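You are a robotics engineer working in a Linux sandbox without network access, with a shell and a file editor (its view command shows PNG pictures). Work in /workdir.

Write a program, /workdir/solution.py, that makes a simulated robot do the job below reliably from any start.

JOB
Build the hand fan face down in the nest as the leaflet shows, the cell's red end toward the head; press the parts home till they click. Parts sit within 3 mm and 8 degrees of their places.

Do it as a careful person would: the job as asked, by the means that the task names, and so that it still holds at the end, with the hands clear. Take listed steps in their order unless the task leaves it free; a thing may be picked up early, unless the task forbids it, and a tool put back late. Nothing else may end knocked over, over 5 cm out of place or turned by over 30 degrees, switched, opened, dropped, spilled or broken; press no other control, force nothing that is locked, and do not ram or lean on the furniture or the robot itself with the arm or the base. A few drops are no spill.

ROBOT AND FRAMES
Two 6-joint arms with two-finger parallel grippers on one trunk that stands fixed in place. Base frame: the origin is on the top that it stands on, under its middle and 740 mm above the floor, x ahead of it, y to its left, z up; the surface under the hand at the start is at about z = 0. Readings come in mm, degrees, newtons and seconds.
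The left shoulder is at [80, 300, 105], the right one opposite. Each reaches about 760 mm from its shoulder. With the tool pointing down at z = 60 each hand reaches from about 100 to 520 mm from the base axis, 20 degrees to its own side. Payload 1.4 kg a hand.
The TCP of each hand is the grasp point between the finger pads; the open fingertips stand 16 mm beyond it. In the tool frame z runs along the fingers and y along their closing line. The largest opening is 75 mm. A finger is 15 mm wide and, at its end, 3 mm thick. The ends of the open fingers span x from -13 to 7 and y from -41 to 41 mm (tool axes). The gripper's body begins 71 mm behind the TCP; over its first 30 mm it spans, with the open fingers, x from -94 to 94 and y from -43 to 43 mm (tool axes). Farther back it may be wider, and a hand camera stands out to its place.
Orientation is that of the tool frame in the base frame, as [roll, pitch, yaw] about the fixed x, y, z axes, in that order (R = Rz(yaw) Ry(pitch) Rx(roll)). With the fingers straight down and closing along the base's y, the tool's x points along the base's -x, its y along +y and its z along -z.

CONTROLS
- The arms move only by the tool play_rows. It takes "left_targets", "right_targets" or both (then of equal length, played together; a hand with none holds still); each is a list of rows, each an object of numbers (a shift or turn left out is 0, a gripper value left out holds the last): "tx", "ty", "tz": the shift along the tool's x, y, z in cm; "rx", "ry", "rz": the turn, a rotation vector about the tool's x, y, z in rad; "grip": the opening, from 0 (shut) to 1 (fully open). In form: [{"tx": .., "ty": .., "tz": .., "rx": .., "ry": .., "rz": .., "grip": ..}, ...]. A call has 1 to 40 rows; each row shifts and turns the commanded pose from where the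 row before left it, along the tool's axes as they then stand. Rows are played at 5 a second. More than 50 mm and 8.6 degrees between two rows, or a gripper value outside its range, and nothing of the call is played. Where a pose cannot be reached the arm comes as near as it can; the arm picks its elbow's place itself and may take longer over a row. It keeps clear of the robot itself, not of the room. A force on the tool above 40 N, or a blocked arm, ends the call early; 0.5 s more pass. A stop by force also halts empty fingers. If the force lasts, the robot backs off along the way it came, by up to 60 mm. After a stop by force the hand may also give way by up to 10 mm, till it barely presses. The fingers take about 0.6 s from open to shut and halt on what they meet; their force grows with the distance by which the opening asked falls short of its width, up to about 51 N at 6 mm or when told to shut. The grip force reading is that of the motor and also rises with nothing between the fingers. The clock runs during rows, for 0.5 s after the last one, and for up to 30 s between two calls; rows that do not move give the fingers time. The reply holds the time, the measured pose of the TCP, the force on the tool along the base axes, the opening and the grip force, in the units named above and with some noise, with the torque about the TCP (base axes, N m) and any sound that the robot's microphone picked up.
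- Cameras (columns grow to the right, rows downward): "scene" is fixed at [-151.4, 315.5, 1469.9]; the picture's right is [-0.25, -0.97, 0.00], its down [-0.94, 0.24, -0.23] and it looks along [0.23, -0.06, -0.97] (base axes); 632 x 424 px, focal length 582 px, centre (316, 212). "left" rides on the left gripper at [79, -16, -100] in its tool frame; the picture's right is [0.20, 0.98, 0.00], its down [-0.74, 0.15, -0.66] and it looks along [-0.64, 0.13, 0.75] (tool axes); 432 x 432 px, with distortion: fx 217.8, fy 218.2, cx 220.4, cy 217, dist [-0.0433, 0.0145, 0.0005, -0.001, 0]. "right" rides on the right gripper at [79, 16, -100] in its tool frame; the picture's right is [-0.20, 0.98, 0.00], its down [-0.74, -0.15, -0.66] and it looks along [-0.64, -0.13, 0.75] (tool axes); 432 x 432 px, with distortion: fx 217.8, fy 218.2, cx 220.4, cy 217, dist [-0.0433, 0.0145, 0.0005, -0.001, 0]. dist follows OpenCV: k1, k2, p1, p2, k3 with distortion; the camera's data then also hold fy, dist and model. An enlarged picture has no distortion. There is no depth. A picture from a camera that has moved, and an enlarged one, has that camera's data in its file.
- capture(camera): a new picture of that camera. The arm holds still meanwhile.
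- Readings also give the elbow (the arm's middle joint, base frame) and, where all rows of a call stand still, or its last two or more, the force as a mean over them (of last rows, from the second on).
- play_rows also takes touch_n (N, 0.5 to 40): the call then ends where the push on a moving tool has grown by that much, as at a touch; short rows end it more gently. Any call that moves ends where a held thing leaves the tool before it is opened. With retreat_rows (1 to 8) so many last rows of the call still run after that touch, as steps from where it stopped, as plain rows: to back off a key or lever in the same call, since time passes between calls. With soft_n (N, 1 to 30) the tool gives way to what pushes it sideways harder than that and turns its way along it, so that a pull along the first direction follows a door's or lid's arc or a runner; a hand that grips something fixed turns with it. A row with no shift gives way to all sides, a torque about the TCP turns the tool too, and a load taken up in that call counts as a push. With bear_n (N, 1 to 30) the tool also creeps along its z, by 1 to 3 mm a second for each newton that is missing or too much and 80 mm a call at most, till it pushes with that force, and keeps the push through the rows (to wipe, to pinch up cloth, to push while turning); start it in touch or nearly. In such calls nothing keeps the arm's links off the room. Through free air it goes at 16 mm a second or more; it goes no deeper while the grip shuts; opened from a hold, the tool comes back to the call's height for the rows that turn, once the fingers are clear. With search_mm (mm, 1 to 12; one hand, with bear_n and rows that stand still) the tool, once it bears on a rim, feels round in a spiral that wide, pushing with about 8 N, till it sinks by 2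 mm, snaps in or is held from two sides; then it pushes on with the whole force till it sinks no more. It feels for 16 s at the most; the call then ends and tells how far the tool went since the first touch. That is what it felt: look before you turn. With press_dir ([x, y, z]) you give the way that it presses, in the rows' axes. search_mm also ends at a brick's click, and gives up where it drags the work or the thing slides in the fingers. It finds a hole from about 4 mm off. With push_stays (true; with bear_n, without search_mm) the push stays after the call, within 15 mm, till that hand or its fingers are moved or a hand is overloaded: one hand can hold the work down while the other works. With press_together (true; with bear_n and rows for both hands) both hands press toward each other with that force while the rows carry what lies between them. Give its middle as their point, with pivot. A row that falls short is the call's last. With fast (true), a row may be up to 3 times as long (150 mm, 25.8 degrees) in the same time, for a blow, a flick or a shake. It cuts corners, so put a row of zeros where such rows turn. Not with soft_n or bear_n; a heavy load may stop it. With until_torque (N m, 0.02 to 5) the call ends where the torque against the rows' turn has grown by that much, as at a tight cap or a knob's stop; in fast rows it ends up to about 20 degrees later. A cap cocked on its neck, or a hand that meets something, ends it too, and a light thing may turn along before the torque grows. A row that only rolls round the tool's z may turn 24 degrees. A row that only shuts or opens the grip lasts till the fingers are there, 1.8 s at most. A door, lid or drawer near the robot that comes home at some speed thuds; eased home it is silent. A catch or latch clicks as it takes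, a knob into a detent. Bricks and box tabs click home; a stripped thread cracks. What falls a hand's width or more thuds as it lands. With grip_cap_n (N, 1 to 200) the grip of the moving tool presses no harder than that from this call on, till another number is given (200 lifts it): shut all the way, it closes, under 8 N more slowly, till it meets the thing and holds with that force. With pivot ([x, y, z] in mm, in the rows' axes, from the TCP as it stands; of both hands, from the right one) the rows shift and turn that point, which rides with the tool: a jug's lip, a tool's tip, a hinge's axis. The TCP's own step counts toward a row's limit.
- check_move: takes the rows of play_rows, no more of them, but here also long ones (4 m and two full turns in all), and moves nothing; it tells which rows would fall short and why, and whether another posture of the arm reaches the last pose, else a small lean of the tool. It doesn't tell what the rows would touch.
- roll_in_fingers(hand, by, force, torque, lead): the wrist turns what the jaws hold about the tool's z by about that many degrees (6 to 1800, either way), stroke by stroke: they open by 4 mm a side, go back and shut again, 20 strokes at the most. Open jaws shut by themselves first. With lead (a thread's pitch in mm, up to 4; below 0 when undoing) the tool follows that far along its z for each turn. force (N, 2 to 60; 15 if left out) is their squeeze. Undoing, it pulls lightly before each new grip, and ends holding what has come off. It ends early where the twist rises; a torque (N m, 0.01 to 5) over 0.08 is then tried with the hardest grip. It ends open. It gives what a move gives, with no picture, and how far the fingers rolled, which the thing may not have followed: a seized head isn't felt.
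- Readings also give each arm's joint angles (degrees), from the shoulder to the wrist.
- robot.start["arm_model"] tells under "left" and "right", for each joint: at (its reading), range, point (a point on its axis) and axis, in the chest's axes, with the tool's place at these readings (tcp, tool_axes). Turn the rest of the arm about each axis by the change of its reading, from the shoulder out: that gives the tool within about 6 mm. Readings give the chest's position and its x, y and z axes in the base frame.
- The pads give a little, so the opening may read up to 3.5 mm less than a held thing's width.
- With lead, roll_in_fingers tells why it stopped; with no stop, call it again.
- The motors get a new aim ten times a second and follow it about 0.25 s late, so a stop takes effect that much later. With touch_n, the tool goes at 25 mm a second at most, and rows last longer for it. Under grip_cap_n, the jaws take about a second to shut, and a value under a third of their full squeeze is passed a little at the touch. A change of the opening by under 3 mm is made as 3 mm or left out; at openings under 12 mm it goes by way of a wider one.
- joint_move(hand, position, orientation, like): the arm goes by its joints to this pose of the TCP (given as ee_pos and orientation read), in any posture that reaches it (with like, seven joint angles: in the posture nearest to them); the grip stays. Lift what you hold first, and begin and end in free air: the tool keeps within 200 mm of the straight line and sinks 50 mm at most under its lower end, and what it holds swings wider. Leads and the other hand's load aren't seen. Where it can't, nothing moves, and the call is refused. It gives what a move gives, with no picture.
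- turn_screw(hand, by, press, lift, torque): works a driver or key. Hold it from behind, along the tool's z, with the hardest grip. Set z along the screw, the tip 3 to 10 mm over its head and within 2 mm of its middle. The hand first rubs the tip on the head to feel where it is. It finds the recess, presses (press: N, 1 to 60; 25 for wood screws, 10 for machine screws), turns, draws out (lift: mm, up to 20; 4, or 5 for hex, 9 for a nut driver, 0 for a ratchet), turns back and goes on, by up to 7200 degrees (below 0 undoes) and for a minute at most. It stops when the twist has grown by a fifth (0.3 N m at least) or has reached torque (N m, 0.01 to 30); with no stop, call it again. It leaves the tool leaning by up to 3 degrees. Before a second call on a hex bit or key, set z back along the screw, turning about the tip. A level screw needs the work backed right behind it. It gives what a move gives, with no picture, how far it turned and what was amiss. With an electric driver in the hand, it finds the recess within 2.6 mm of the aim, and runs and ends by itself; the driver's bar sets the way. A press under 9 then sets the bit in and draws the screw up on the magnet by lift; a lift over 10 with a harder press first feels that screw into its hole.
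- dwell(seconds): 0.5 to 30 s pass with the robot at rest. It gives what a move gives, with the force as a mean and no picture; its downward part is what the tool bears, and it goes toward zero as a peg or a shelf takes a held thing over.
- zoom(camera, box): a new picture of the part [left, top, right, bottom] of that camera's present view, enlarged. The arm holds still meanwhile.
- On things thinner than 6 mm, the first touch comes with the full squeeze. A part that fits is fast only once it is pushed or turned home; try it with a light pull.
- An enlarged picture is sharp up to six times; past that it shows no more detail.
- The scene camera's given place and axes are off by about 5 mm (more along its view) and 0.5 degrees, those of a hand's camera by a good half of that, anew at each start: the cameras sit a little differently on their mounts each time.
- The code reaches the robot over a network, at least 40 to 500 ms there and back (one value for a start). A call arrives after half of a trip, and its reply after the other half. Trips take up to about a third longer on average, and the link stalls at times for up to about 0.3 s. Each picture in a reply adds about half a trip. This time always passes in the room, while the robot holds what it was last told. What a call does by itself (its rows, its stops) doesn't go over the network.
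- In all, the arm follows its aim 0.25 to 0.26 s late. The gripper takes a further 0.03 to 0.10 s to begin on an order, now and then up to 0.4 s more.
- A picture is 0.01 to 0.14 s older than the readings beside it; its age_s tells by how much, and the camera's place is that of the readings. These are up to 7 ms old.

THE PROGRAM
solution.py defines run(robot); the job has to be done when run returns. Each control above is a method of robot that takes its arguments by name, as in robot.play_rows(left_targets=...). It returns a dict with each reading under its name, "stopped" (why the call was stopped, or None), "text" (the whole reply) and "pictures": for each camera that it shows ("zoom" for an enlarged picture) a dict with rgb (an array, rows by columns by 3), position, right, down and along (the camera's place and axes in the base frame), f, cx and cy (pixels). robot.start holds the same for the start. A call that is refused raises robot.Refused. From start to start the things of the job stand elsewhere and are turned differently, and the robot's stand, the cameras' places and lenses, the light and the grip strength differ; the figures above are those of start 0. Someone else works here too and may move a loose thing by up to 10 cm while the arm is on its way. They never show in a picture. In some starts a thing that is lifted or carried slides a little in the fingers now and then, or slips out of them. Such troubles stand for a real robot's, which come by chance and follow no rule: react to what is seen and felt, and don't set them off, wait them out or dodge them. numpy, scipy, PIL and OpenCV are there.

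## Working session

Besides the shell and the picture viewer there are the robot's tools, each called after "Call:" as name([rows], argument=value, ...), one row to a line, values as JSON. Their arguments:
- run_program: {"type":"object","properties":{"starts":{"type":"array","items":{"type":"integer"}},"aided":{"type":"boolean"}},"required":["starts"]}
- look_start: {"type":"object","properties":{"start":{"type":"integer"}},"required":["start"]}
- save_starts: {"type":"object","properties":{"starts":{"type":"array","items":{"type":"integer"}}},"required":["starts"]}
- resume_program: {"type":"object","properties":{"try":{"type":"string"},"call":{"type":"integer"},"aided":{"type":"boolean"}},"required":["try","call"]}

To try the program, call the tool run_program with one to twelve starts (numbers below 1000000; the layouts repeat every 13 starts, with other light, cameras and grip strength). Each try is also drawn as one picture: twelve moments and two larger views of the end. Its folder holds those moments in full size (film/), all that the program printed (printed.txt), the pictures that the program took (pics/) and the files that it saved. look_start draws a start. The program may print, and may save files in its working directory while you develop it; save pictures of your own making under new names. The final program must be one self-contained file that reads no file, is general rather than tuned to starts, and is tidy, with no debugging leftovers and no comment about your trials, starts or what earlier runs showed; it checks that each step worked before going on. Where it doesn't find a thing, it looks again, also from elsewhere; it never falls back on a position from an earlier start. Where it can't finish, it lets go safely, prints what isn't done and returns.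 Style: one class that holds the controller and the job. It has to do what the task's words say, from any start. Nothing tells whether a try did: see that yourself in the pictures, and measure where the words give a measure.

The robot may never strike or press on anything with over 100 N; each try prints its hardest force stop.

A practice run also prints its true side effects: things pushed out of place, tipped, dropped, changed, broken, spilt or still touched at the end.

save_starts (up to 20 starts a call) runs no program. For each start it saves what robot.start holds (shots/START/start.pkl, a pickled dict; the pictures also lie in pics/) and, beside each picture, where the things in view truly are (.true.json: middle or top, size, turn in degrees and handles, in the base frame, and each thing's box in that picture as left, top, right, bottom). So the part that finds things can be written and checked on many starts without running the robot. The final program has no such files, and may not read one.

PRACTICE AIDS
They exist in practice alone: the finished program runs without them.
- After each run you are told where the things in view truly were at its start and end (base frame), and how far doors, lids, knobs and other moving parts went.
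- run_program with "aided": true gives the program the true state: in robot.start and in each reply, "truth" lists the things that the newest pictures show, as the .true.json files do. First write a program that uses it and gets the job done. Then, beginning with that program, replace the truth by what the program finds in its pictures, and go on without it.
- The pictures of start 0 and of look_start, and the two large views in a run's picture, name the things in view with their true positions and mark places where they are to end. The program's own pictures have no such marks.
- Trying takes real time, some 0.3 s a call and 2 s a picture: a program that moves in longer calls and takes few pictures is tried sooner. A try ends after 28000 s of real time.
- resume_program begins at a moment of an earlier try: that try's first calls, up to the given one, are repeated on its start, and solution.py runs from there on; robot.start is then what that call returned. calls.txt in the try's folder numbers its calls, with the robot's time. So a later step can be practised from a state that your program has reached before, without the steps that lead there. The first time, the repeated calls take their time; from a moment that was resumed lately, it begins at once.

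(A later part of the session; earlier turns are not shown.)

```bash
cd /workdir && cat src/a_geo.py src/b_vis.py src/c_models.py
```

```text
"""Builds the hand fan in its nest, part by part as the leaflet shows.

Lengths are in mm and angles in degrees. Every part has an edge model in its own frame (origin under its
middle, +y toward the fan's head). Laying these models on the camera pictures gives the parts' poses, the
errors of the arms' readings and the pose of whatever is in the fingers.
"""
from types import SimpleNamespace

import cv2
import numpy as np
from scipy import ndimage
from scipy.optimize import least_squares
from scipy.spatial import cKDTree
from scipy.spatial.transform import Rotation

# ---------------------------------------------------------------- poses


def pose(p=(0, 0, 0), R=None):
    T = np.eye(4)
    T[:3, 3] = p
    if R is not None:
        T[:3, :3] = R
    return T


def rot(axes, degrees):
    return Rotation.from_euler(axes, degrees, degrees=True).as_matrix()


def spin(axis, degrees):
    return pose(R=rot(axis, degrees))


def inv(T):
    return pose(-T[:3, :3].T @ T[:3, 3], T[:3, :3].T)


def apply(T, points):
    return np.asarray(points, float) @ T[:3, :3].T + T[:3, 3]


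def rotvec(R):
    return Rotation.from_matrix(R[:3, :3]).as_rotvec()


def turn(vector):
    return cv2.Rodrigues(np.asarray(vector, float))[0]


def unit(v):
    return v / (np.linalg.norm(v, axis=-1, keepdims=True) + 1e-12)


def heading(T):
    return np.degrees(np.arctan2(T[1, 0] - T[0, 1], T[0, 0] + T[1, 1]))


def wrap(angle, period=360):
    return (angle + period / 2) % period - period / 2


def offset(A, B):
    """Shift (mm) and turn (radians) that bring pose A to pose B, in base axes."""
    return np.r_[B[:3, 3] - A[:3, 3], rotvec(B[:3, :3] @ A[:3, :3].T)]


def nudged(T, step):
    return pose(T[:3, 3] + step[:3], turn(step[3:]) @ T[:3, :3])


def raised(T, height):
    return pose([0, 0, height]) @ T


# ---------------------------------------------------------------- meshes


def loft(rings, closed=False):
    """Mesh through a row of equally long point rings, joined up or capped at both ends."""
    rings = np.asarray(rings, float)
    n, m = rings.shape[:2]
    faces = []
    for i in range(n if closed else n - 1):
        for j in range(m):
            a, b, c, d = i * m + j, i * m + (j + 1) % m, (i + 1) % n * m + (j + 1) % m, (i + 1) % n * m + j
            faces += [(a, b, c), (a, c, d)]
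    if not closed:
        for j in range(1, m - 1):
            faces += [(0, j + 1, j), ((n - 1) * m, (n - 1) * m + j, (n - 1) * m + j + 1)]
    V, F = rings.reshape(-1, 3), np.array(faces)
    return V, F if np.linalg.det(V[F]).sum() > 0 else F[:, ::-1]


def lathe(profile, first=0, last=360, at=(0, 0), sides=48):
    """An (r, z) outline turned about z."""
    r, z = np.array(profile, float).T
    whole = last - first == 360
    angles = np.radians(np.linspace(first, last, sides + 1)[:sides + 1 - whole])
    return loft([np.c_[at[0] + r * np.cos(a), at[1] + r * np.sin(a), z] for a in angles], whole)


def tube(inner, outer, low, high, **kw):
    return lathe([(inner, low), (outer, low), (outer, high), (inner, high)], **kw)


def disc(radius, low, high, at=(0, 0), sides=32):
    a = np.arange(sides) * 2 * np.pi / sides
    return prism(np.c_[at[0] + radius * np.cos(a), at[1] + radius * np.sin(a)], low, high)


def prism(outline, low, high, axes=(0, 1, 2)):
    """An outline drawn out along the third of the given axes."""
    return loft([np.c_[outline, np.full(len(outline), h)][:, np.argsort(axes)] for h in (low, high)])


def box(x0, x1, y0, y1, z0, z1):
    return prism([(x0, y0), (x1, y0), (x1, y1), (x0, y1)], z0, z1)


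def wire(path, radius):
    """A round wire along a level path."""
    path = np.array(path, float)
    side = np.cross(unit(np.gradient(path, axis=0)), [0, 0, 1])
    a = np.arange(20)[:, None] * np.pi / 10
    return loft([p + radius * (np.cos(a) * s + np.sin(a) * [0, 0, 1]) for p, s in zip(path, side)])


def moved(mesh, T):
    return apply(T, mesh[0]), mesh[1]


def mirrored(mesh):
    return [mesh, (mesh[0] * [-1, 1, 1], mesh[1][:, ::-1])]


def solid(meshes):
    """Meshes joined into one shape, with the edges that a camera can see."""
    starts = np.cumsum([0] + [len(V) for V, _ in meshes])
    V = np.vstack([V for V, _ in meshes])
    F = np.vstack([F + s for (_, F), s in zip(meshes, starts)])
    a, b, c = V[F].transpose(1, 0, 2)
    normal = unit(np.cross(b - a, c - a))
    sides = np.sort(F[:, [0, 1, 1, 2, 2, 0]].reshape(-1, 2), axis=1)
    order = np.lexsort(sides.T)
    edges, beside = sides[order[::2]], order.reshape(-1, 2) // 3
    bend = np.abs((normal[beside[:, 0]] * normal[beside[:, 1]]).sum(1))
    keep = bend < 0.99995
    return SimpleNamespace(V=V, F=F, normal=normal, edges=edges[keep], beside=beside[keep], sharp=bend[keep] < 0.93)


def facing(shape, eye):
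    return ((eye - shape.V[shape.F[:, 0]]) * shape.normal).sum(1) > 0


def hides(shape, eye, points):
    """Which of the points lie behind the shape as seen from the eye."""
    a, b, c = (shape.V[shape.F[facing(shape, eye)]] - eye).transpose(1, 0, 2)
    volume = (a * np.cross(b, c)).sum(1)[:, None]
    rays = (points - eye).astype(np.float32)
    u, v, w = (rays @ (np.cross(p, q) / volume).T.astype(np.float32) for p, q in ((b, c), (c, a), (a, b)))
    beyond = 1 + 0.25 / np.linalg.norm(rays, axis=1, keepdims=True)
    return ((np.minimum(np.minimum(u, v), w) > 0) & (u + v + w > beyond)).any(1)


def outline(shape, eye, count):
    """Evenly spread points on the visible edges, as edge numbers and shares of their length."""
    front = facing(shape, eye)[shape.beside]
    seen = np.flatnonzero((front[:, 0] != front[:, 1]) | (shape.sharp & front[:, 0]))
    a, b = shape.V[shape.edges[seen]].transpose(1, 0, 2)
    length = np.linalg.norm(np.cross(b - a, unit(a - eye)), axis=1) + 1e-6
    ends = np.cumsum(length)
    marks = (np.arange(count) + 0.5) * ends[-1] / count
    k = np.searchsorted(ends, marks)
    edge, share = seen[k], 1 - (ends[k] - marks) / length[k]
    free = ~hides(shape, eye, on_edges(shape, edge, share)[0])
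    return edge[free], share[free]


def on_edges(shape, edge, share):
    a, b = shape.V[shape.edges[edge]].transpose(1, 0, 2)
    return a + share[:, None] * (b - a), unit(b - a)


# ---------------------------------------------------------------- pictures


def camera_pose(picture):
    axes = np.c_[picture["right"], picture["down"], picture["along"]]
    return pose(picture["position"], Rotation.from_matrix(axes).as_matrix())


def as_view(picture, T):
    """A picture without distortion, taken from the camera pose T."""
    rgb = picture["rgb"]
    return SimpleNamespace(T=T, rgb=rgb, f=picture["f"], c=np.array([picture["cx"], picture["cy"]]) - 0.5,
                           size=np.array(rgb.shape[1::-1]), screens=[], responses={},
                           smooth=cv2.GaussianBlur(rgb.astype(np.float32), (0, 0), 0.7))


def project(view, points):
    X = apply(inv(view.T), points)
    return view.c + view.f * X[..., :2] / np.maximum(X[..., 2:], 1)


def inside(view, uv, margin=3):
    return ((uv > margin) & (uv < view.size - 1 - margin)).all(-1)


def ground(view, uv, height=0):
    """Where the rays through these pixels meet a level plane."""
    rays = np.insert((np.asarray(uv) - view.c) / view.f, 2, 1, axis=-1) @ view.T[:3, :3].T
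    return view.T[:3, 3] + rays * (height - view.T[2, 3]) / np.minimum(rays[..., 2:], -1e-3)


def sample(image, uv):
    uv = np.float32(uv)
    return cv2.remap(image, uv[..., 0], uv[..., 1], cv2.INTER_LINEAR, borderMode=cv2.BORDER_REPLICATE)


def pixels_per_mm(view, point):
    return view.f / max(apply(inv(view.T), point)[2], 1)


def unscreened(view, X, screens=()):
    """Which points are in the picture and behind none of the (shape, pose) screens."""
    keep = inside(view, project(view, X))
    for screen, S in [*view.screens, *screens]:
        keep[keep] = ~hides(screen, apply(inv(S), view.T[:3, 3]), apply(inv(S), X[keep]))
    return keep


def visible(view, shape, T, screens, count):
    edge, share = outline(shape, apply(inv(T), view.T[:3, 3]), count)
    keep = unscreened(view, apply(T, on_edges(shape, edge, share)[0]), screens)
    return edge[keep], share[keep]


def lines(view, X, along):
    """Pixels of edge points and the normals of the edges there."""
    uv = project(view, X)
    t = unit(project(view, X + 0.1 * along) - uv)
    return uv, np.stack([-t[..., 1], t[..., 0]], -1)


def match(view, uv, normal, spread):
    """Offset along the normal to the likeliest colour step for each edge point, and how much it counts."""
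    reach = int(2.5 * spread) + 4
    s = np.arange(-reach, reach + 1)
    line = uv[:, None] + s[:, None] * normal[:, None]
    side = normal[:, None, ::-1] * [1.5, -1.5]
    colour = sum(sample(view.smooth, line + k * side) for k in (-1, 0, 1)) / 3
    g = np.linalg.norm(colour[:, 2:] - colour[:, :-2], axis=2) / 2
    a, b, c = g[:, :-2], g[:, 1:-1], g[:, 2:]
    at = s[2:-2] + np.clip(0.5 * (a - c) / np.minimum(a - 2 * b + c, -1e-6), -0.5, 0.5)
    weight = ((b > a) & (b >= c) & (b > 2)) * b / (b + 8) * np.exp(-0.5 * (at / spread) ** 2)
    best = np.arange(len(uv)), weight.argmax(1)
    return at[best], weight[best]


def slopes(view, X, normal, centre):
    """How far edge points move along their normals (pixels) for a shift and a turn about the centre."""
    Y = apply(inv(view.T), X)
    g = np.c_[normal, -(normal * Y[:, :2]).sum(1) / Y[:, 2]] * view.f / Y[:, 2:] @ view.T[:3, :3].T
    return np.c_[g, np.cross(X - centre, g)]


def responses(view, shrink):
    """For eight directions, how clearly an edge of that direction passes each pixel of a smaller copy."""
    if shrink not in view.responses:
        small = cv2.resize(view.smooth, None, fx=1 / shrink, fy=1 / shrink, interpolation=cv2.INTER_AREA)
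        gx, gy = (cv2.Sobel(small, cv2.CV_32F, *d, scale=1 / 8) for d in ((1, 0), (0, 1)))
        g = [np.linalg.norm(gx * np.float32(np.cos(a)) + gy * np.float32(np.sin(a)), axis=2)
             for a in np.arange(8) * np.pi / 8]
        view.responses[shrink] = [cv2.GaussianBlur((g[k] - g[k - 4]).clip(0) / (g[k] + 6), (0, 0), 0.8)
                                  for k in range(8)]
    return view.responses[shrink]


def search(view, shape, poses, radius, cell, screens=(), keep=4):
    """The best fitting few of the poses, each shifted level by up to the radius."""
    scale = pixels_per_mm(view, poses[0][:3, 3])
    shrink = max(1, round(cell * scale))
    n = int(min(radius * scale / shrink + 1, 150))
    maps = [cv2.copyMakeBorder(m, n, n, n, n, cv2.BORDER_CONSTANT, value=float(m.mean()))
            for m in responses(view, shrink)]
    found = []
    for T in poses:
        X, along = on_edges(shape, *visible(view, shape, T, screens, 350))
        if len(X) < 15:
            continue
        X = apply(T, X)
        uv, normal = lines(view, X, along @ T[:3, :3].T)
        kinds = np.round(np.arctan2(normal[:, 1], normal[:, 0]) * 8 / np.pi).astype(int) % 8
        cells = np.clip((uv + 0.5) / shrink, 0, np.array(maps[0].shape[::-1]) - 2 * n - 1).astype(int)
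        score = sum(maps[k][v:v + 2 * n + 1, u:u + 2 * n + 1] for k, (u, v) in zip(kinds, cells)) / (len(X) + 10)
        middle = X.mean(0)
        for _ in range(2):
            _, best, _, at = cv2.minMaxLoc(score)
            cv2.circle(score, at, 3, 0, -1)
            shift = ground(view, project(view, middle) + (np.array(at) - n) * shrink, middle[2]) - middle
            found.append((best, pose(shift) @ T))
    return [T for _, T in sorted(found, key=lambda f: -f[0])[:keep]]


def spread_of(sigma):
    """Covariance for deviations given in mm and degrees."""
    return np.diag(np.r_[sigma[:3], np.radians(sigma[3:])] ** 2)


def fit(sights, T, sigma, screens=(), spreads=(6, 4, 2.5, 1.5, 1.2), expected=None, count=900):
    """Pose that lays each (view, shape) pair's edges on its picture, held to the expected pose by sigma.

    Gives the pose, the share of the edges that were met, and the covariance."""
    expected = T if expected is None else expected
    firm = np.linalg.inv(spread_of(sigma) if np.ndim(sigma) == 1 else sigma)
    for spread in spreads:
        marks = [(view, *on_edges(shape, *visible(view, shape, T, screens, count))) for view, shape in sights]
        marks = [m for m in marks if len(m[1]) > 5]
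        if not marks:
            return T, 0.0, np.linalg.inv(firm)
        for _ in range(3):
            H, b, met = firm.copy(), firm @ offset(T, expected), []
            for view, X, along in marks:
                X = apply(T, X)
                uv, normal = lines(view, X, along @ T[:3, :3].T)
                away, weight = match(view, uv, normal, spread)
                J = slopes(view, X, normal, T[:3, 3])
                met.append(weight)
                weight = weight / (spread ** 2 + 2 * away ** 2)
                H += J.T @ (J * weight[:, None])
                b += J.T @ (away * weight)
            T = nudged(T, np.linalg.solve(H, b))
    met = np.concatenate(met)
    return T, met.sum() / (len(met) + 10), np.linalg.inv(H)


# ---------------------------------------------------------------- models


def nest():
    plate = loft([[(-49.35 + e, -164.4 + e, z), (49.35 - e, -164.4 + e, z), (49.35 - e, 44.15 - e, z),
                   (-49.35 + e, 44.15 - e, z)] for e, z in ((0, 8.9), (0, 9.3), (0.7, 10))])
    cheek = prism([(17.5, 22.9), (23.9, 22.9), (23.9, 30.7), (19.5, 33.1), (17.5, 30.4)], -118, -104.2, (0, 2, 1))
    return [plate, lathe([(30, 10), (37, 10), (37, 16.9), (31.8, 16.9), (30, 14.85)]),
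            box(-23.9, 23.9, -118, -104.2, 10, 22.9), *mirrored(cheek), box(-7.8, 7.8, -158, -148.3, 10, 32.15),
            *[disc(4.2, 10, 12, (x, y), 12) for x in (-41.15, 41.15) for y in (-156.2, 35.7)]]


# Cross-sections of a finger: distance from its tip, back edge (tool x), inner and outer face (from the opening).
FINGER = np.array([(0, -6.3, 0, 2.5), (1, -7.2, 0, 3.05), (27, -28, 0.3, 7.6), (50, -49, 3, 17), (76, -94, 3, 27)])


def fingers(width, margin=0.0, sections=FINGER):
    m, w = margin, width / 2
    V, F = loft([[(x - m, w + a - m, z), (6.5 + m, w + a - m, z), (6.5 + m, w + b + m, z), (x - m, w + b + m, z)]
                 for d, x, a, b in sections for z in [16 - d + m * (d == 0)]])
    return [(V, F), (V * [1, -1, 1], F[:, ::-1])]


def gripper(width, margin):
    return solid(fingers(width, margin) + [box(-94, 12, -70, 70, -95, -56)])
```

```bash
cd /workdir && cat src/d_arm.py src/e_job.py
```

```text
# ---------------------------------------------------------------- the arms

SHOULDER = (20.0, 105.0)
LINKS = np.array([264.0, 252.25, 74.0])
ELBOW_SET = 13.76
WRIST_TO_TCP = np.array([44.0, 0.0, 166.3])
LIMITS = np.array([(-148, 148), (-88, 118), (20, 175), (-88, 88), (-88, 88), (-118, 118)], float)
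FRICTION = np.array([0.35, 0.45, 0.4, 0.35, 0.35, 0.3])
STIFFNESS = np.array([80, 80, 80, 10, 10, 10]) * 1000 * np.pi / 180
DOWN = pose(R=np.diag([-1.0, 1.0, -1.0]))


def arm_chain(base, q):
    """Shoulder, elbow, wrist pitch joint and wrist centre for the joint angles q."""
    pitch = np.radians([q[1], q[1] + q[2] - ELBOW_SET, q[1] + q[2] + q[3]])
    out = np.cumsum(np.r_[SHOULDER[0], LINKS * np.sin(pitch)])
    up = np.cumsum(np.r_[SHOULDER[1], LINKS * np.cos(pitch)])
    return np.c_[base[0] + out * np.cos(np.radians(q[0])), base[1] + out * np.sin(np.radians(q[0])), up]


def tool_pose(base, q):
    a = np.radians(q)
    R = turn([0, 0, a[0]]) @ turn([0, a[1:4].sum(), 0]) @ turn([a[4], 0, 0]) @ turn([0, 0, a[5]])
    return pose(arm_chain(base, q)[-1] + R @ WRIST_TO_TCP, R)


def joint_angles(base, T):
    """Joint angles for a tool pose; out of reach they leave LIMITS."""
    x, y, z = T[:3, 3] - T[:3, :3] @ WRIST_TO_TCP - [*base, 0]
    swing = np.arctan2(y, x)
    M = turn([0, 0, -swing]) @ T[:3, :3]
    pitch = np.arctan2(M[0, 2], M[2, 2]) % (2 * np.pi)
    out, up = np.hypot(x, y) - SHOULDER[0] - LINKS[2] * np.sin(pitch), z - SHOULDER[1] - LINKS[2] * np.cos(pitch)
    a, b = LINKS[:2]
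    bend = np.arccos(np.clip((out ** 2 + up ** 2 - a ** 2 - b ** 2) / (2 * a * b), -1, 1))
    shoulder, elbow = np.arctan2(out, up) - np.arctan2(b * np.sin(bend), a + b * np.cos(bend)), bend + np.radians(ELBOW_SET)
    return np.degrees([swing, shoulder, elbow, pitch - shoulder - elbow, -np.arcsin(np.clip(M[1, 2], -1, 1)),
                       np.arctan2(M[1, 0], M[1, 1])])


def room_in_joints(q):
    return min((q - LIMITS[:, 0]).min(), (LIMITS[:, 1] - q).min())


def straight(A, B, step, turn_step=6.0):
    """Poses from A (left out) to B along a straight line."""
    d = offset(A, B)
    n = int(max(np.linalg.norm(d[:3]) / step, np.degrees(np.linalg.norm(d[3:])) / turn_step)) + 1
    return [nudged(A, d * k / n) for k in range(1, n + 1)]


def grid(xs, ys, zs):
    return np.stack(np.meshgrid(xs, ys, zs), -1).reshape(-1, 3)


def finger_points():
    """Points on one finger, with its inner face at y = 0."""
    points = []
    for d in (0, 1.5, 3, 5, 7, 9, 12, 15, 19, 23, 28, 34, 41, 50, 58, 67, 76):
        back, inner, outer = (np.interp(d, FINGER[:, 0], FINGER[:, k]) for k in (1, 2, 3))
        back = min(back, -6.3 - 0.94 * d)
        points.append(grid(np.linspace(back, 6.5, 9 + (d > 8) * 5), np.linspace(inner, outer, 3), [16 - d]))
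    return np.vstack(points)


FINGER_POINTS = finger_points()
BALL = unit(np.array([p for p in grid(*[(-1, -0.4, 0.4, 1)] * 3) if np.abs(p).max() == 1]))
HAND_POINTS = np.vstack([grid(np.linspace(-94, 8, 8), np.linspace(-62, 62, 9), [-60, -95]),
                         grid([20, 40, 58, 79, 100], [-36, -12, 12, 36], [-84, -125]),
                         *[BALL * 38 + [-44, 0, z] for z in (-125, -166)]])


def arm_points(base, q, T):
    """Points on the hand's body, the wrist and the forearm."""
    _, elbow, pitch_joint, wrist = arm_chain(base, q)
    outward = np.cross(pitch_joint - wrist, [np.sin(np.radians(q[0])), -np.cos(np.radians(q[0])), 0]) / LINKS[2]
    balls = [wrist + 45 * outward, pitch_joint, *[pitch_joint + (elbow - pitch_joint) * s for s in (0.25, 0.5)]]
    return np.vstack([apply(T, HAND_POINTS), *[BALL * 42 + p for p in balls]])


# ---------------------------------------------------------------- the bench as a map of heights

MAP_CORNER, MAP_SIZE = np.array([-350, -950]), (1200, 1900)
TALL = 400.0


def cells(points):
    """Map rows and columns of points."""
    index = np.clip(np.rint(points[..., :2] - MAP_CORNER).astype(int), 0, np.array(MAP_SIZE) - 1)
    return index[..., 0], index[..., 1]


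def round_kernel(radius):
    return cv2.getStructuringElement(cv2.MORPH_ELLIPSE, (2 * radius + 1,) * 2)


def paint_heights(heights, shape, T):
    corners = apply(T, shape.V)[shape.F[shape.normal @ T[2, :3] > 0.02]]
    layer = np.zeros_like(heights)
    tops = corners[..., 2].max(1)
    pixels = np.rint((corners[..., :2] - MAP_CORNER)[..., ::-1] * 8).astype(np.int32)
    for k in np.argsort(tops):
        cv2.fillConvexPoly(layer, pixels[k], float(tops[k]), cv2.LINE_8, 3)
    np.maximum(heights, layer, out=heights)


def headroom(heights, points):
    return (points[:, 2] - heights[cells(points)]).min()


# ---------------------------------------------------------------- the job


class FanBuilder:
    """Controller of both arms and the job that they do."""

    def __init__(self, robot):
        self.robot = robot
        self.arms = [self.new_arm(side) for side in ("left", "right")]
        self.nest_shape, self.nest = solid(nest()), None
        self.nest_sights = []
        self.places = {}
        self.shapes = {}
        self.blocked = np.zeros(MAP_SIZE, bool)
        self.maps = None

    def new_arm(self, side):
        start = self.robot.start
        arm = SimpleNamespace(side=side, lens=start["pictures"][side], lead=np.zeros(6), errors=np.zeros(6), load=None,
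                              base=np.add(start["arm_model"][side]["point"][0], start["chest position"])[:2])
        arm.outward = np.sign(arm.base[1])
        self.read(arm, start)
        arm.given_mount = arm.mount = inv(tool_pose(arm.base, arm.q)) @ camera_pose(arm.lens)
        return arm

    # ------------------------------------------------------------ moving

    def read(self, arm, reply):
        arm.q = joint_angles(arm.base, pose(reply[arm.side + "_ee_pos"], rot("xyz", reply[arm.side + "_orientation"])))
        arm.width, arm.force = reply[arm.side + "_grip_width"], np.array(reply[arm.side + "_wrist_force"])

    def hand(self, arm):
        """True pose of the tool."""
        return tool_pose(arm.base, arm.q + arm.errors)

    def command(self, arm, aims, still=0, **options):
        """Plays joint aims (as the motors read them) as rows, from the present command on."""
        poses = [tool_pose(arm.base, q) for q in (arm.q + arm.lead, *aims)]
        steps = [inv(A) @ B for A, B in zip(poses, poses[1:])]
        rows = [dict(zip(("tx", "ty", "tz", "rx", "ry", "rz"), map(float, [*D[:3, 3] / 10, *rotvec(D)]))) for D in steps]
        rows += [{}] * still
        for first in range(0, len(rows), 40):
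            reply = self.robot.play_rows(**{arm.side + "_targets": rows[first:first + 40]}, **options)
            self.read(arm, reply)
            reply["short"] = "out of reach" in reply["text"]
            if reply["stopped"] or reply["short"]:
                break
        return reply

    def follow(self, arm, path, still=1, **options):
        """Moves through true joint angles in free air, each joint led by as much as its friction holds it back."""
        path = np.array(path) - arm.errors
        leads = FRICTION * np.clip(np.diff(path, axis=0, prepend=[arm.q]) / 0.08, -1, 1)
        reply = self.command(arm, path + leads, still, **options)
        done = not (reply["stopped"] or reply["short"])
        arm.lead = leads[-1] * done
        if not done:
            print("STOP", reply["stopped"], reply["text"].split("\n")[:3])
        return done

    def slide(self, arm, T, step=20, **options):
        return self.follow(arm, [joint_angles(arm.base, P) for P in straight(self.hand(arm), T, step)], **options)

    def settle(self, arm, T, within=0.5, tries=5):
        """Small corrections till the tool is at T."""
        for _ in range(tries):
            miss = offset(self.hand(arm), T)
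            if np.linalg.norm(miss[:3]) < within and np.degrees(np.linalg.norm(miss[3:])) < 0.7:
                return
            self.slide(arm, T)

    def grip(self, arm, width, **options):
        row = {"grip": float(np.clip(width / 75, 0, 1))}
        self.read(arm, self.robot.play_rows(**{arm.side + "_targets": [row]}, **options))

    # ------------------------------------------------------------ keeping clear

    def remap(self):
        """Heights of all that is known, as they are and widened by some margins."""
        heights = np.float32(self.blocked) * TALL
        for centre, radius, top in [((0, 0), 50, TALL)] + [(arm.base, 48, 170) for arm in self.arms]:
            cv2.circle(heights, tuple(int(v) for v in (centre - MAP_CORNER)[::-1]), radius, top, -1)
        if self.nest is not None:
            paint_heights(heights, self.nest_shape, self.nest)
        for name, T in self.places.items():
            paint_heights(heights, self.shapes[name], T)
        self.maps = {0: heights, **{r: cv2.dilate(heights, round_kernel(r)) for r in (1, 3, 6, 12, 20)}}

    def finger_room(self, T, width, margin):
        points = FINGER_POINTS + [0, width / 2, 0]
        return headroom(self.maps[margin], apply(T, np.vstack([points, points * [1, -1, 1]])))

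    def body_room(self, arm, q, T, margin):
        return headroom(self.maps[margin], arm_points(arm.base, q, T))

    def airy(self, arm, q, margin):
        """Whether the arm and what it holds are clear of everything by the margin."""
        T, gap = tool_pose(arm.base, q), min(margin, 10)
        if room_in_joints(q) < 1 or min(self.body_room(arm, q, T, margin), self.finger_room(T, arm.width, margin)) < gap:
            return False
        return arm.load is None or headroom(self.maps[margin], apply(T @ arm.load.pose, arm.load.points)) > gap

    def eased(self, arm, T):
        """Joint angles for a pose on the way; where the wrist cannot bend enough, the tool leans outward."""
        return np.minimum(joint_angles(arm.base, T), [np.inf, np.inf, np.inf, 84, np.inf, np.inf])

    def swing(self, arm, a, b):
        """Joint angles from a (left out) to b, the tool keeping to an even slope."""
        heights = [tool_pose(arm.base, q)[2, 3] for q in (a, b)]
        for n in range(int(np.abs(b - a).max() / 9) + 1, 200):
            poses = [tool_pose(arm.base, a + (b - a) * k / n) for k in range(n + 1)]
            for T, z in zip(poses, np.linspace(*heights, n + 1)):
                T[2, 3] = z
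            steps = np.array([offset(A, B) for A, B in zip(poses, poses[1:])])
            if np.linalg.norm(steps[:, :3], axis=1).max() < 32 and np.linalg.norm(steps[:, 3:], axis=1).max() < 0.12:
                return [self.eased(arm, T) for T in poses[1:]]

    def drawn_in(self, arm, T, radius):
        out = T[:2, 3] - arm.base
        return self.eased(arm, pose([*(min(0, radius - np.linalg.norm(out)) * unit(out)), 0]) @ T)

    def route(self, arm, goal, margin):
        """The lowest free way to the goal: up, across (if need be drawn in) and down."""
        ends = [self.hand(arm), goal]
        for height in range(int(min(T[2, 3] for T in ends)), 200, 12):
            above = [raised(T, max(0, height - T[2, 3])) for T in ends]
            a, b = (self.eased(arm, T) for T in above)
            if not (self.airy(arm, a, margin) and self.airy(arm, b, margin)):
                continue
            bearings = [a[0], (a[0] + b[0]) / 2, b[0]]
            detours = [[self.drawn_in(arm, T, radius) for T in above] for radius in (320, 260, 200)]
            detours += [[self.eased(arm, self.post(arm, bearing, radius, height)) for bearing in bearings[part]]
                        for part in (slice(1, 2), slice(3)) for radius in (260, 190)]
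            for between in ([], *detours):
                stops = [a, *between, b]
                across = [q for pair in zip(stops, stops[1:]) for q in self.swing(arm, *pair)]
                if all(self.airy(arm, q, margin) for q in across):
                    up, down = straight(ends[0], above[0], 20), straight(above[1], goal, 20)
                    return [self.eased(arm, T) for T in up] + across + [self.eased(arm, T) for T in down[:-1]] + [
                        joint_angles(arm.base, goal)]
        return None

    def post(self, arm, bearing, radius, height):
        """The tool pointing down, square to the arm."""
        return pose([*arm.base, height]) @ spin("z", bearing) @ pose([radius, 0, 0]) @ DOWN

    def travel(self, arm, goal):
        path = self.route(arm, goal, 12) or self.route(arm, goal, 3)
        if path is None:
            raise RuntimeError("no free way for the %s arm" % arm.side)
        path = [q for q, before in zip(path, [arm.q + arm.errors] + path) if np.abs(q - before).max() > 1e-3]
        if path and not self.follow(arm, path):
            raise RuntimeError("the %s arm was stopped on its way" % arm.side)

    def park(self, arm):
        self.travel(arm, self.post(arm, 75 * arm.outward, 200, 130))

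    # ------------------------------------------------------------ looking

    def look(self, arm, point=None, radius=None):
        """An enlarged picture of a ball round the point, or the whole view."""
        lens = arm.lens
        size = lens["rgb"].shape[0]
        centre, half = np.full(2, size / 2), size / 2
        if point is not None:
            X = apply(inv(self.hand(arm) @ arm.mount), point)
            ray = X[:2] / max(X[2], 1)
            half = int(np.clip(lens["f"] * radius / max(X[2], 1) * np.sqrt(1 + ray @ ray), size / 12, size / 2))
            centre = np.clip(ray * lens["f"] + [lens["cx"], lens["cy"]], half, size - half).astype(int)
        picture = self.robot.zoom(camera=arm.side, box=[int(v) for v in (*centre - half, *centre + half)])
        picture = picture["pictures"]["zoom"]
        q = joint_angles(arm.base, camera_pose(picture) @ inv(arm.given_mount))
        arm.lead, arm.q = arm.lead + arm.q - q, q
        view = as_view(picture, self.hand(arm) @ arm.mount)
        view.screens = [(gripper(arm.width, 1.0), self.hand(arm))]
        view.picture = picture
        return view

    def overhead(self, point=None, radius=None):
        """The scene camera's picture of the surroundings of a point, or its whole view."""
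        lens = self.robot.start["pictures"]["scene"]
        size = np.array(lens["rgb"].shape[1::-1])
        centre = half = size / 2
        if point is not None:
            view = as_view(lens, camera_pose(lens))
            half = size * np.clip(radius * pixels_per_mm(view, point) / size[1], 1 / 12, 1 / 2)
            centre = np.clip(project(view, point), half, size - half)
        picture = self.robot.zoom(camera="scene", box=[int(v) for v in (*centre - half, *centre + half)])
        return as_view(picture["pictures"]["zoom"], camera_pose(picture["pictures"]["zoom"]))

    def spot_nest(self, view, look):
        """Searches a wide view for the nest and checks the best guesses in enlarged ones."""
        guesses = []
        for point in grid([120, 320], range(-400, 401, 200), [0]):
            if inside(view, project(view, point)):
                poses = [pose(point) @ spin("z", a) @ pose([0, 60, 0]) for a in range(0, 360, 6)]
                guesses += [fit([(view, self.nest_shape)], T, [9, 9, 5, 1, 1, 5], spreads=(3, 2, 1.2), count=400)
                            for T in search(view, self.nest_shape, poses, 115, 3, keep=2)]
        for T, *_ in sorted(guesses, key=lambda g: -g[1])[:3]:
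            near = look(apply(T, [0, -60, 10]), 140)
            T, met, _ = fit([(near, self.nest_shape)], T, [9, 9, 12, 1, 1, 5], spreads=(8, 6, 4, 2.5, 1.5, 1.2))
            print("nest guess", T[:3, 3], heading(T), met)
            if met > 0.45:
                return pose(ground(near, project(near, T[:3, 3])), rot("z", heading(T)))
        return None

    def measure_mount(self, arm):
        """Finds how the camera sits on the hand from the outlines of the fingers."""
        sights = []
        for width in (10, 70):
            self.grip(arm, width)
            for y in {0} if width < 20 else {-width / 2, width / 2}:
                view = self.look(arm, apply(self.hand(arm), [0, y, 8]), 20)
                view.T, view.screens = arm.mount, []
                shape = solid(fingers(arm.width, sections=FINGER[:4]))
                shape.sharp[:] = False
                sights.append((view, shape))
        fits = [fit(sights, pose(depth * arm.mount[:3, 2]), [6, 4, 6, 0.25, 0.25, 0.25], expected=np.eye(4),
                    spreads=(25, 18, 12, 8, 6, 4, 3, 2)) for depth in (-8, 0, 8)]
        T, met, _ = max(fits, key=lambda f: f[1])
        print("mount", arm.side, offset(np.eye(4), T).round(3), met)
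        arm.mount = arm.finger_mount = inv(T) @ arm.mount

    def viewpoints(self, arm, count):
        """Joint angles, as unlike as may be, from which the hand's camera has the nest in view."""
        random = np.random.default_rng(0)
        corners = apply(self.nest, grid([-50, 50], [-165, 45], [10]))
        bearing = np.degrees(np.arctan2(*(corners.mean(0)[:2] - arm.base)[::-1]))
        found = []
        for b, r, z, *turns in random.uniform((-35, 150, 95, -15, -20, -70), (35, 400, 170, 15, 20, 70), (2500, 6)):
            T = self.post(arm, bearing + b, r, z) @ spin("xyz", turns)
            X = apply(inv(T @ arm.mount), corners)
            rays, q = X[:, :2] / np.maximum(X[:, 2:], 1), joint_angles(arm.base, T)
            if np.abs(rays).max() < 0.9 and rays[:, 1].max() < 0.45 and X[:, 2].mean() < 420 and room_in_joints(q) > 4 and self.airy(arm, q, 20):
                found.append(q)
        if len(found) < count:
            raise RuntimeError("the %s hand cannot get a view of the nest" % arm.side)
        found = np.array(found)
        marks = np.c_[found[:, 1:3], found[:, 1:4].sum(1), found[:, 4:]] / [30, 40, 20, 15, 50]
        chosen = [np.argmin(np.linalg.norm(marks - marks.mean(0), axis=1))]
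        while len(chosen) < count:
            chosen.append(np.argmax(np.linalg.norm(marks[:, None] - marks[chosen], axis=2).min(1)))
        return found[chosen[:1] + sorted(chosen[1:], key=lambda k: found[k, 5])]

    def calibrate(self, arm):
        """Looks at the nest from several postures to learn the errors of the arm's readings."""
        for q in self.viewpoints(arm, 7):
            self.travel(arm, tool_pose(arm.base, q))
            if not hasattr(arm, "finger_mount"):
                self.measure_mount(arm)
            known = sum(sight[0] is arm for sight in self.nest_sights)
            view = self.look(arm, apply(self.nest, [0, -60, 10]), 115 if known else 150)
            guesses = search(view, self.nest_shape, [self.nest @ spin("z", a) for a in (-6, -3, 0, 3, 6)],
                             20 if known else 55, 2)
            fits = [fit([(view, self.nest_shape)], T, [20, 20, 20, 4, 4, 4], spreads=(10, 7, 5, 3, 2, 1.5, 1.2))
                    for T in guesses]
            T, met, spread = max(fits, key=lambda f: f[1], default=(None, 0, None))
            if met > 0.4:
                weight = np.linalg.cholesky(np.linalg.inv(4 * spread + spread_of([0.5, 0.5, 0.4, 0.1, 0.1, 0.1]))).T
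                self.nest_sights.append((arm, arm.q, inv(view.T) @ T, weight))
                self.solve_errors()
        if sum(sight[0] is arm for sight in self.nest_sights) < 3:
            raise RuntimeError("the %s hand's camera does not recognise the nest" % arm.side)

    def solve_errors(self):
        """Joint errors, camera mounts and the nest's pose that agree best with all sights of the nest."""
        arms = [arm for arm in self.arms if hasattr(arm, "finger_mount")]
        sigma = np.r_[0.7, 0.7, 1, 2, 2, 2, 0.5, 0.3, 0.5, np.radians([0.25] * 3)]

        def adopt(x):
            self.nest = pose([x[0], x[1], 0], rot("z", x[2]))
            for arm, values in zip(arms, x[3:].reshape(-1, 12) * sigma):
                arm.errors, arm.mount = values[:6], pose(values[6:9], turn(values[9:])) @ arm.finger_mount

        def misses(x):
            adopt(x)
            return np.concatenate([x[3:]] + [
                weight @ offset(self.nest, tool_pose(arm.base, q + arm.errors) @ arm.mount @ seen)
                for arm, q, seen, weight in self.nest_sights])

        r = least_squares(misses, np.r_[self.nest[:2, 3], heading(self.nest), np.zeros(12 * len(arms))],
                          loss="soft_l1", f_scale=2.5)
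        adopt(r.x)
        self.solved = r
```

```bash
cd /workdir && cat dev/tools.py dev/devlib.py dev/t2.py mk tmp/mont.py
```

```text
import json,glob,sys,pickle,inspect,os,time
for _f in sorted(glob.glob('/workdir/src/[a-d]_*.py')): exec(open(_f).read())
sys.path.insert(0,'/workdir/tmp')
from mont import mont
np.set_printoptions(precision=2,suppress=True,linewidth=170)
def load(path):
    path=path.removesuffix('.png');j=json.load(open(path+'.json'))
    j={k:np.array(v) if isinstance(v,list) and k!='truth' else v for k,v in j.items()}
    j['rgb']=cv2.imread(path+'.png')[...,::-1].copy();v=as_view(j,j['cam'] if 'cam' in j else camera_pose(j));v.j=j;v.name=path;return v
def truth(s):
    j=json.load(open(f'/workdir/shots/{s%13}/pics/000_scene.true.json'));return {t['name']:t for t in j['things']}
def overlay(v,items,zoom=2,crop=True,count=1500,screens=(),pad=12):
    uvs=[]
    for sh,T in items:
        e,s=visible(v,sh,T,[i for i in items if i[0] is not sh]+list(screens),count); uvs.append(project(v,apply(T,on_edges(sh,e,s)[0])))
    uv=np.vstack(uvs);lo=np.zeros(2);hi=v.size
    if crop and len(uv): lo=np.maximum(uv.min(0)-pad,0).astype(int);hi=np.minimum(uv.max(0)+pad,v.size).astype(int)
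    lo=np.int32(lo);im=v.rgb[lo[1]:hi[1],lo[0]:hi[0],::-1]
    if zoom>20: zoom=zoom/max(im.shape[:2])
    im=cv2.resize(im,None,fx=zoom,fy=zoom,interpolation=cv2.INTER_CUBIC)
    for k,uv in enumerate(uvs):
        for p in (uv-lo+.5)*zoom-.5: cv2.circle(im,tuple(np.int32(p*16)),10,[(0,0,255),(0,255,255),(255,0,255),(255,255,0)][k%4],-1,cv2.LINE_AA,4)
    return im
def rectify(v,T,x0,x1,y0,y1,px=10,grid=5):
    X,Y=np.meshgrid(np.arange(x0,x1,1/px),np.arange(y1,y0,-1/px))
    uv=project(v,apply(T,np.stack([X,Y,0*X],-1))).astype(np.float32)
    im=cv2.remap(v.rgb,uv[...,0],uv[...,1],cv2.INTER_CUBIC)[...,::-1].copy();g=im.copy()
    for x in range(int(np.ceil(x0/grid))*grid,int(x1)+1,grid):
        u=int(round((x-x0)*px));cv2.line(g,(u,0),(u,9999),(0,255,255),1);cv2.putText(im,str(x),(u+1,10),0,.35,(0,0,255),1)
    for y in range(int(np.ceil(y0/grid))*grid,int(y1)+1,grid):
        u=int(round((y1-y)*px));cv2.line(g,(0,u),(9999,u),(0,255,255),1);cv2.putText(im,str(y),(0,u-2),0,.35,(0,0,255),1)
    return cv2.addWeighted(im,.75,g,.25,0)
def truepose(t,z=None):
    return pose(np.array(t['centre'])*[1,1,0]+[0,0,t['foot_top_z'][0] if z is None else z],rot('z',t['yaw']))
def defaults(f): return {k:float(p.default) for k,p in inspect.signature(f).parameters.items()}
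def bundle(build,P,data,free,spreads=(3,2,1.5,1.2,1.2),psig=1.0,count=1500):
    """data: list of dict(v,T,sigma,screens,T0); joint fit of params and poses"""
    P=dict(P);P0=dict(P);n=len(free)
    for d in data:d.setdefault('T0',d['T'].copy())
    for spread in spreads:
        sh=solid(build(**P));dV=[(np.vstack([m[0] for m in build(**(P|{k:P[k]+.01}))])-sh.V)/.01 for k in free]
        H=np.eye(n)/psig**2;b=np.array([P0[k]-P[k] for k in free])/psig**2;back=[]
        for d in data:
            v=d['v'];d['T'],d['q'],_=fit([(v,sh)],d['T'],d['sigma'],d.get('screens',()),(spread,),d['T0'],count);T=d['T']
            e,s=visible(v,sh,T,d.get('screens',()),count)
            if len(e)<10:continue
            X,al=on_edges(sh,e,s);X=apply(T,X);uv,nm=lines(v,X,al@T[:3,:3].T);off,w=match(v,uv,nm,spread);w=w/(spread**2+2*off**2)
            J=slopes(v,X,nm,T[:3,3]);E=sh.edges[e]
            K=np.stack([((D[E[:,0]]*(1-s[:,None])+D[E[:,1]]*s[:,None])@T[:3,:3].T*J[:,:3]).sum(1) for D in dV],1)
            firm=np.linalg.inv(spread_of(d['sigma']))
            A=firm+J.T@(J*w[:,None]);a=J.T@(off*w)+firm@offset(T,d['T0']);B=J.T@(K*w[:,None])
            H+=K.T@(K*w[:,None])-B.T@np.linalg.solve(A,B);b+=K.T@(off*w)-B.T@np.linalg.solve(A,a);back.append((d,A,a,B))
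        st=np.linalg.solve(H,b)
        for k,x in zip(free,st):P[k]+=x
        for d,A,a,B in back: d['T']=nudged(d['T'],np.linalg.solve(A,a-B@st))
    sd=np.sqrt(np.diag(np.linalg.inv(H)))
    print(' '.join(f'{k}={P[k]:.2f}'+(f'(±{s:.2f})' if s>.08 else '')+',' for k,s in zip(free,sd)));print('q',np.array([d['q'] for d in data]))
    return P
def locate(v,sh,T,sigma,radius,cell=.7,yaws=(0,),screens=(),keep=4,spreads=(6,4,2.5,1.5,1.2)):
    c=search(v,sh,[pose(T[:3,3],rot('z',a)@T[:3,:3]) for a in yaws],radius,cell,screens,keep)
    if not c: return T,0
    return max((fit([(v,sh)],C,sigma,screens,spreads)[:2] for C in c),key=lambda r:r[1])

import json, os, pickle, time
np.set_printoptions(precision=2,suppress=True,linewidth=170)
def save(name,view,**extra):
    os.makedirs('my',exist_ok=True)
    cv2.imwrite(f'my/{name}.png',view.rgb[...,::-1])
    json.dump(dict(f=view.f,cx=view.c[0]+.5,cy=view.c[1]+.5,cam=view.T)|extra,open(f'my/{name}.json','w'),default=lambda x:x.tolist())
def start_no(): return int(os.getcwd().split('start')[-1])
def truth():
    j=json.load(open(f'/workdir/shots/{start_no()%13}/pics/000_scene.true.json'));return {t['name']:t for t in j['things']}

import json, os, pickle, time
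np.set_printoptions(precision=2,suppress=True,linewidth=170)
def save(name,view,**extra):
    os.makedirs('my',exist_ok=True)
    cv2.imwrite(f'my/{name}.png',view.rgb[...,::-1])
    json.dump(dict(f=view.f,cx=view.c[0]+.5,cy=view.c[1]+.5,cam=view.T)|extra,open(f'my/{name}.json','w'),default=lambda x:x.tolist())
def start_no(): return int(os.getcwd().split('start')[-1])
def truth():
    j=json.load(open(f'/workdir/shots/{start_no()%13}/pics/000_scene.true.json'));return {t['name']:t for t in j['things']}
SHORT={'front housing':'housing','ceramic cooler tile':'tile','round grille':'grille','copper heat sink':'sink','small motor':'motor','small rotor':'rotor','bare frame':'frame','driver board':'board','banded cell':'cell','cell clamp':'clamp','wire loop':'loop','open back shell':'shell','trim ring':'ring','parts pallet':'pallet'}
def run(robot):
    J=FanBuilder(robot);J.remap();t0=time.time()
    for A in J.arms:
        J.slide(A,J.post(A,0,200,130),30);J.park(A)
    v=J.overhead();save('scene',v)
    J.nest=J.spot_nest(v,J.overhead);print('t',time.time()-t0)
    far=apply(J.nest,grid([-50,50],[-165,45],[0]))[:,0].max()+40
    J.blocked[int(far-MAP_CORNER[0]):]=True;J.remap()
    for A in sorted(J.arms,key=lambda A:np.linalg.norm(A.base-J.nest[:2,3])):
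        J.calibrate(A);J.park(A)
        print(A.side,'errors',A.errors,'mount',offset(A.finger_mount,A.mount)*[1,1,1,57,57,57],'nest',J.nest[:2,3],heading(J.nest))
    print('resid',J.solved.fun[24:].reshape(-1,6).std(0),'t',time.time()-t0)
    pickle.dump(dict(sights=[(a.side,q,T,w) for a,q,T,w in J.nest_sights],arms={a.side:(a.base,a.errors,a.mount,a.finger_mount,a.given_mount) for a in J.arms},nest=J.nest),open('cal.pk','wb'))
    for A in J.arms:
        for k,b in enumerate(range(100,-90,-30)):
            J.travel(A,J.post(A,b*A.outward,170,150));save(f'sweep_{A.side}{k}',J.look(A),hand=J.hand(A),w=A.width)
        J.park(A)
    tr=truth();J.blocked[:]=False
    J.blocked[int(440-MAP_CORNER[0]):]=True
    for n,t in tr.items():
        if n in SHORT:
            J.places[n]=pose([*t['centre'][:2],0],rot('z',t['yaw']));a,b=np.array(t['size'][:2])/2;J.shapes[n]=solid([box(-a,a,-b,b,0,t['foot_top_z'][1])])
    J.remap();rng=np.random.default_rng(0)
    targets=[]
    for n,t in tr.items():
        if n not in SHORT: continue
        k=SHORT[n];T=J.places[n]@pose([0,0,t['centre'][2]])
        if k in('frame','shell'): targets+=[(k+'a',apply(T,[0,45,0]),45,5),(k+'b',apply(T,[0,-35,0]),55,4)]
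        elif k=='pallet': targets+=[(k,T[:3,3],85,3)]
        else: targets+=[(k,T[:3,3],max(t['size'])*.62+4,6)]
    for A in J.arms:
        for k,P,rad,cnt in sorted(targets,key=lambda t:np.arctan2(*(t[1][:2]-A.base)[::-1])):
            if min(J.arms,key=lambda B:np.linalg.norm(B.base-P[:2])) is not A: continue
            C=[];bearing=np.degrees(np.arctan2(*(P[:2]-A.base)[::-1]))
            for i in range(3000):
                R=spin('z',bearing)@DOWN@spin('xy',rng.uniform(-32,32,2))@spin('z',rng.uniform(-105,105))
                ray=unit(np.r_[rng.uniform(-.45,.45),rng.uniform(-.5,.05),1]);T=R.copy();T[:3,3]=P-apply(R@A.mount,ray*max(145,rad*2.2))
                q=joint_angles(A.base,T)
                if T[2,3]>50 and room_in_joints(q)>4 and J.airy(A,q,20) and np.linalg.norm(T[:2,3]-A.base)>190: C.append((T,unit((T@A.mount)[:3,3]-P)))
            if not C: print('no view',k);continue
            D=np.array([c[1] for c in C]);ch=[D[:,2].argmax()]
            while len(ch)<cnt: ch.append(np.linalg.norm(D[:,None]-D[ch],axis=2).min(1).argmax())
            for i,c in enumerate(ch):
                try: J.travel(A,C[c][0])
                except RuntimeError as e: print(k,e);continue
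                save(f'{k}{i}',J.look(A,P,rad),hand=J.hand(A),w=A.width,q=A.q,side=A.side)
        free=[T for b in range(-40,70,10) for r in(230,280,330) for T in[J.post(A,b*A.outward,r,16)] if J.finger_room(raised(T,3),30,12)>2 and J.body_room(A,joint_angles(A.base,T),T,20)>10]
        J.grip(A,20)
        for T in free[:1]+free[-1:]:
            J.travel(A,raised(T,30));out=[]
            for i in range(5):
                G=nudged(raised(T,25),np.r_[rng.uniform(-3,3,3),0,0,0]);e=[]
                for j in range(4): J.slide(A,G);e.append(np.linalg.norm(offset(J.hand(A),G)[:3]))
                G=raised(G,-12);J.slide(A,G,4);out.append(np.r_[e,offset(G,J.hand(A))[:3]])
            print(np.array(out))
            J.slide(A,raised(T,-7),3);print('touch',A.side,J.hand(A)[:3,3],A.force);J.slide(A,raised(T,30))
        J.park(A)
    print('t',time.time()-t0)
#!/bin/sh
# mk [dev test file]: builds solution.py
cd /workdir && cat src/[a-y]_*.py ${1:-src/z_run.py} > solution.py && python3 -m py_compile solution.py && echo built
import sys,numpy as np,cv2
def mont(files,out,cols=3,size=None,label=True):
    a=[]
    for f in files:
        im=cv2.imread(f) if isinstance(f,str) else f
        if size: im=cv2.resize(im,(int(im.shape[1]*size/im.shape[0]),size),interpolation=cv2.INTER_CUBIC if size>im.shape[0] else cv2.INTER_AREA)
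        if label and isinstance(f,str): cv2.putText(im,f.split('/')[-1][:-4],(3,14),0,.45,(0,255,255),1)
        a.append(im)
    H=max(i.shape[0] for i in a);W=max(i.shape[1] for i in a)
    rows=(len(a)+cols-1)//cols
    o=np.zeros((rows*H,cols*W,3),np.uint8)
    for k,i in enumerate(a): o[k//cols*H:k//cols*H+i.shape[0],k%cols*W:k%cols*W+i.shape[1]]=i
    cv2.imwrite(out,o)
if __name__=='__main__':
    mont(sys.argv[4:],sys.argv[1],int(sys.argv[2]),int(sys.argv[3]) or None)
```

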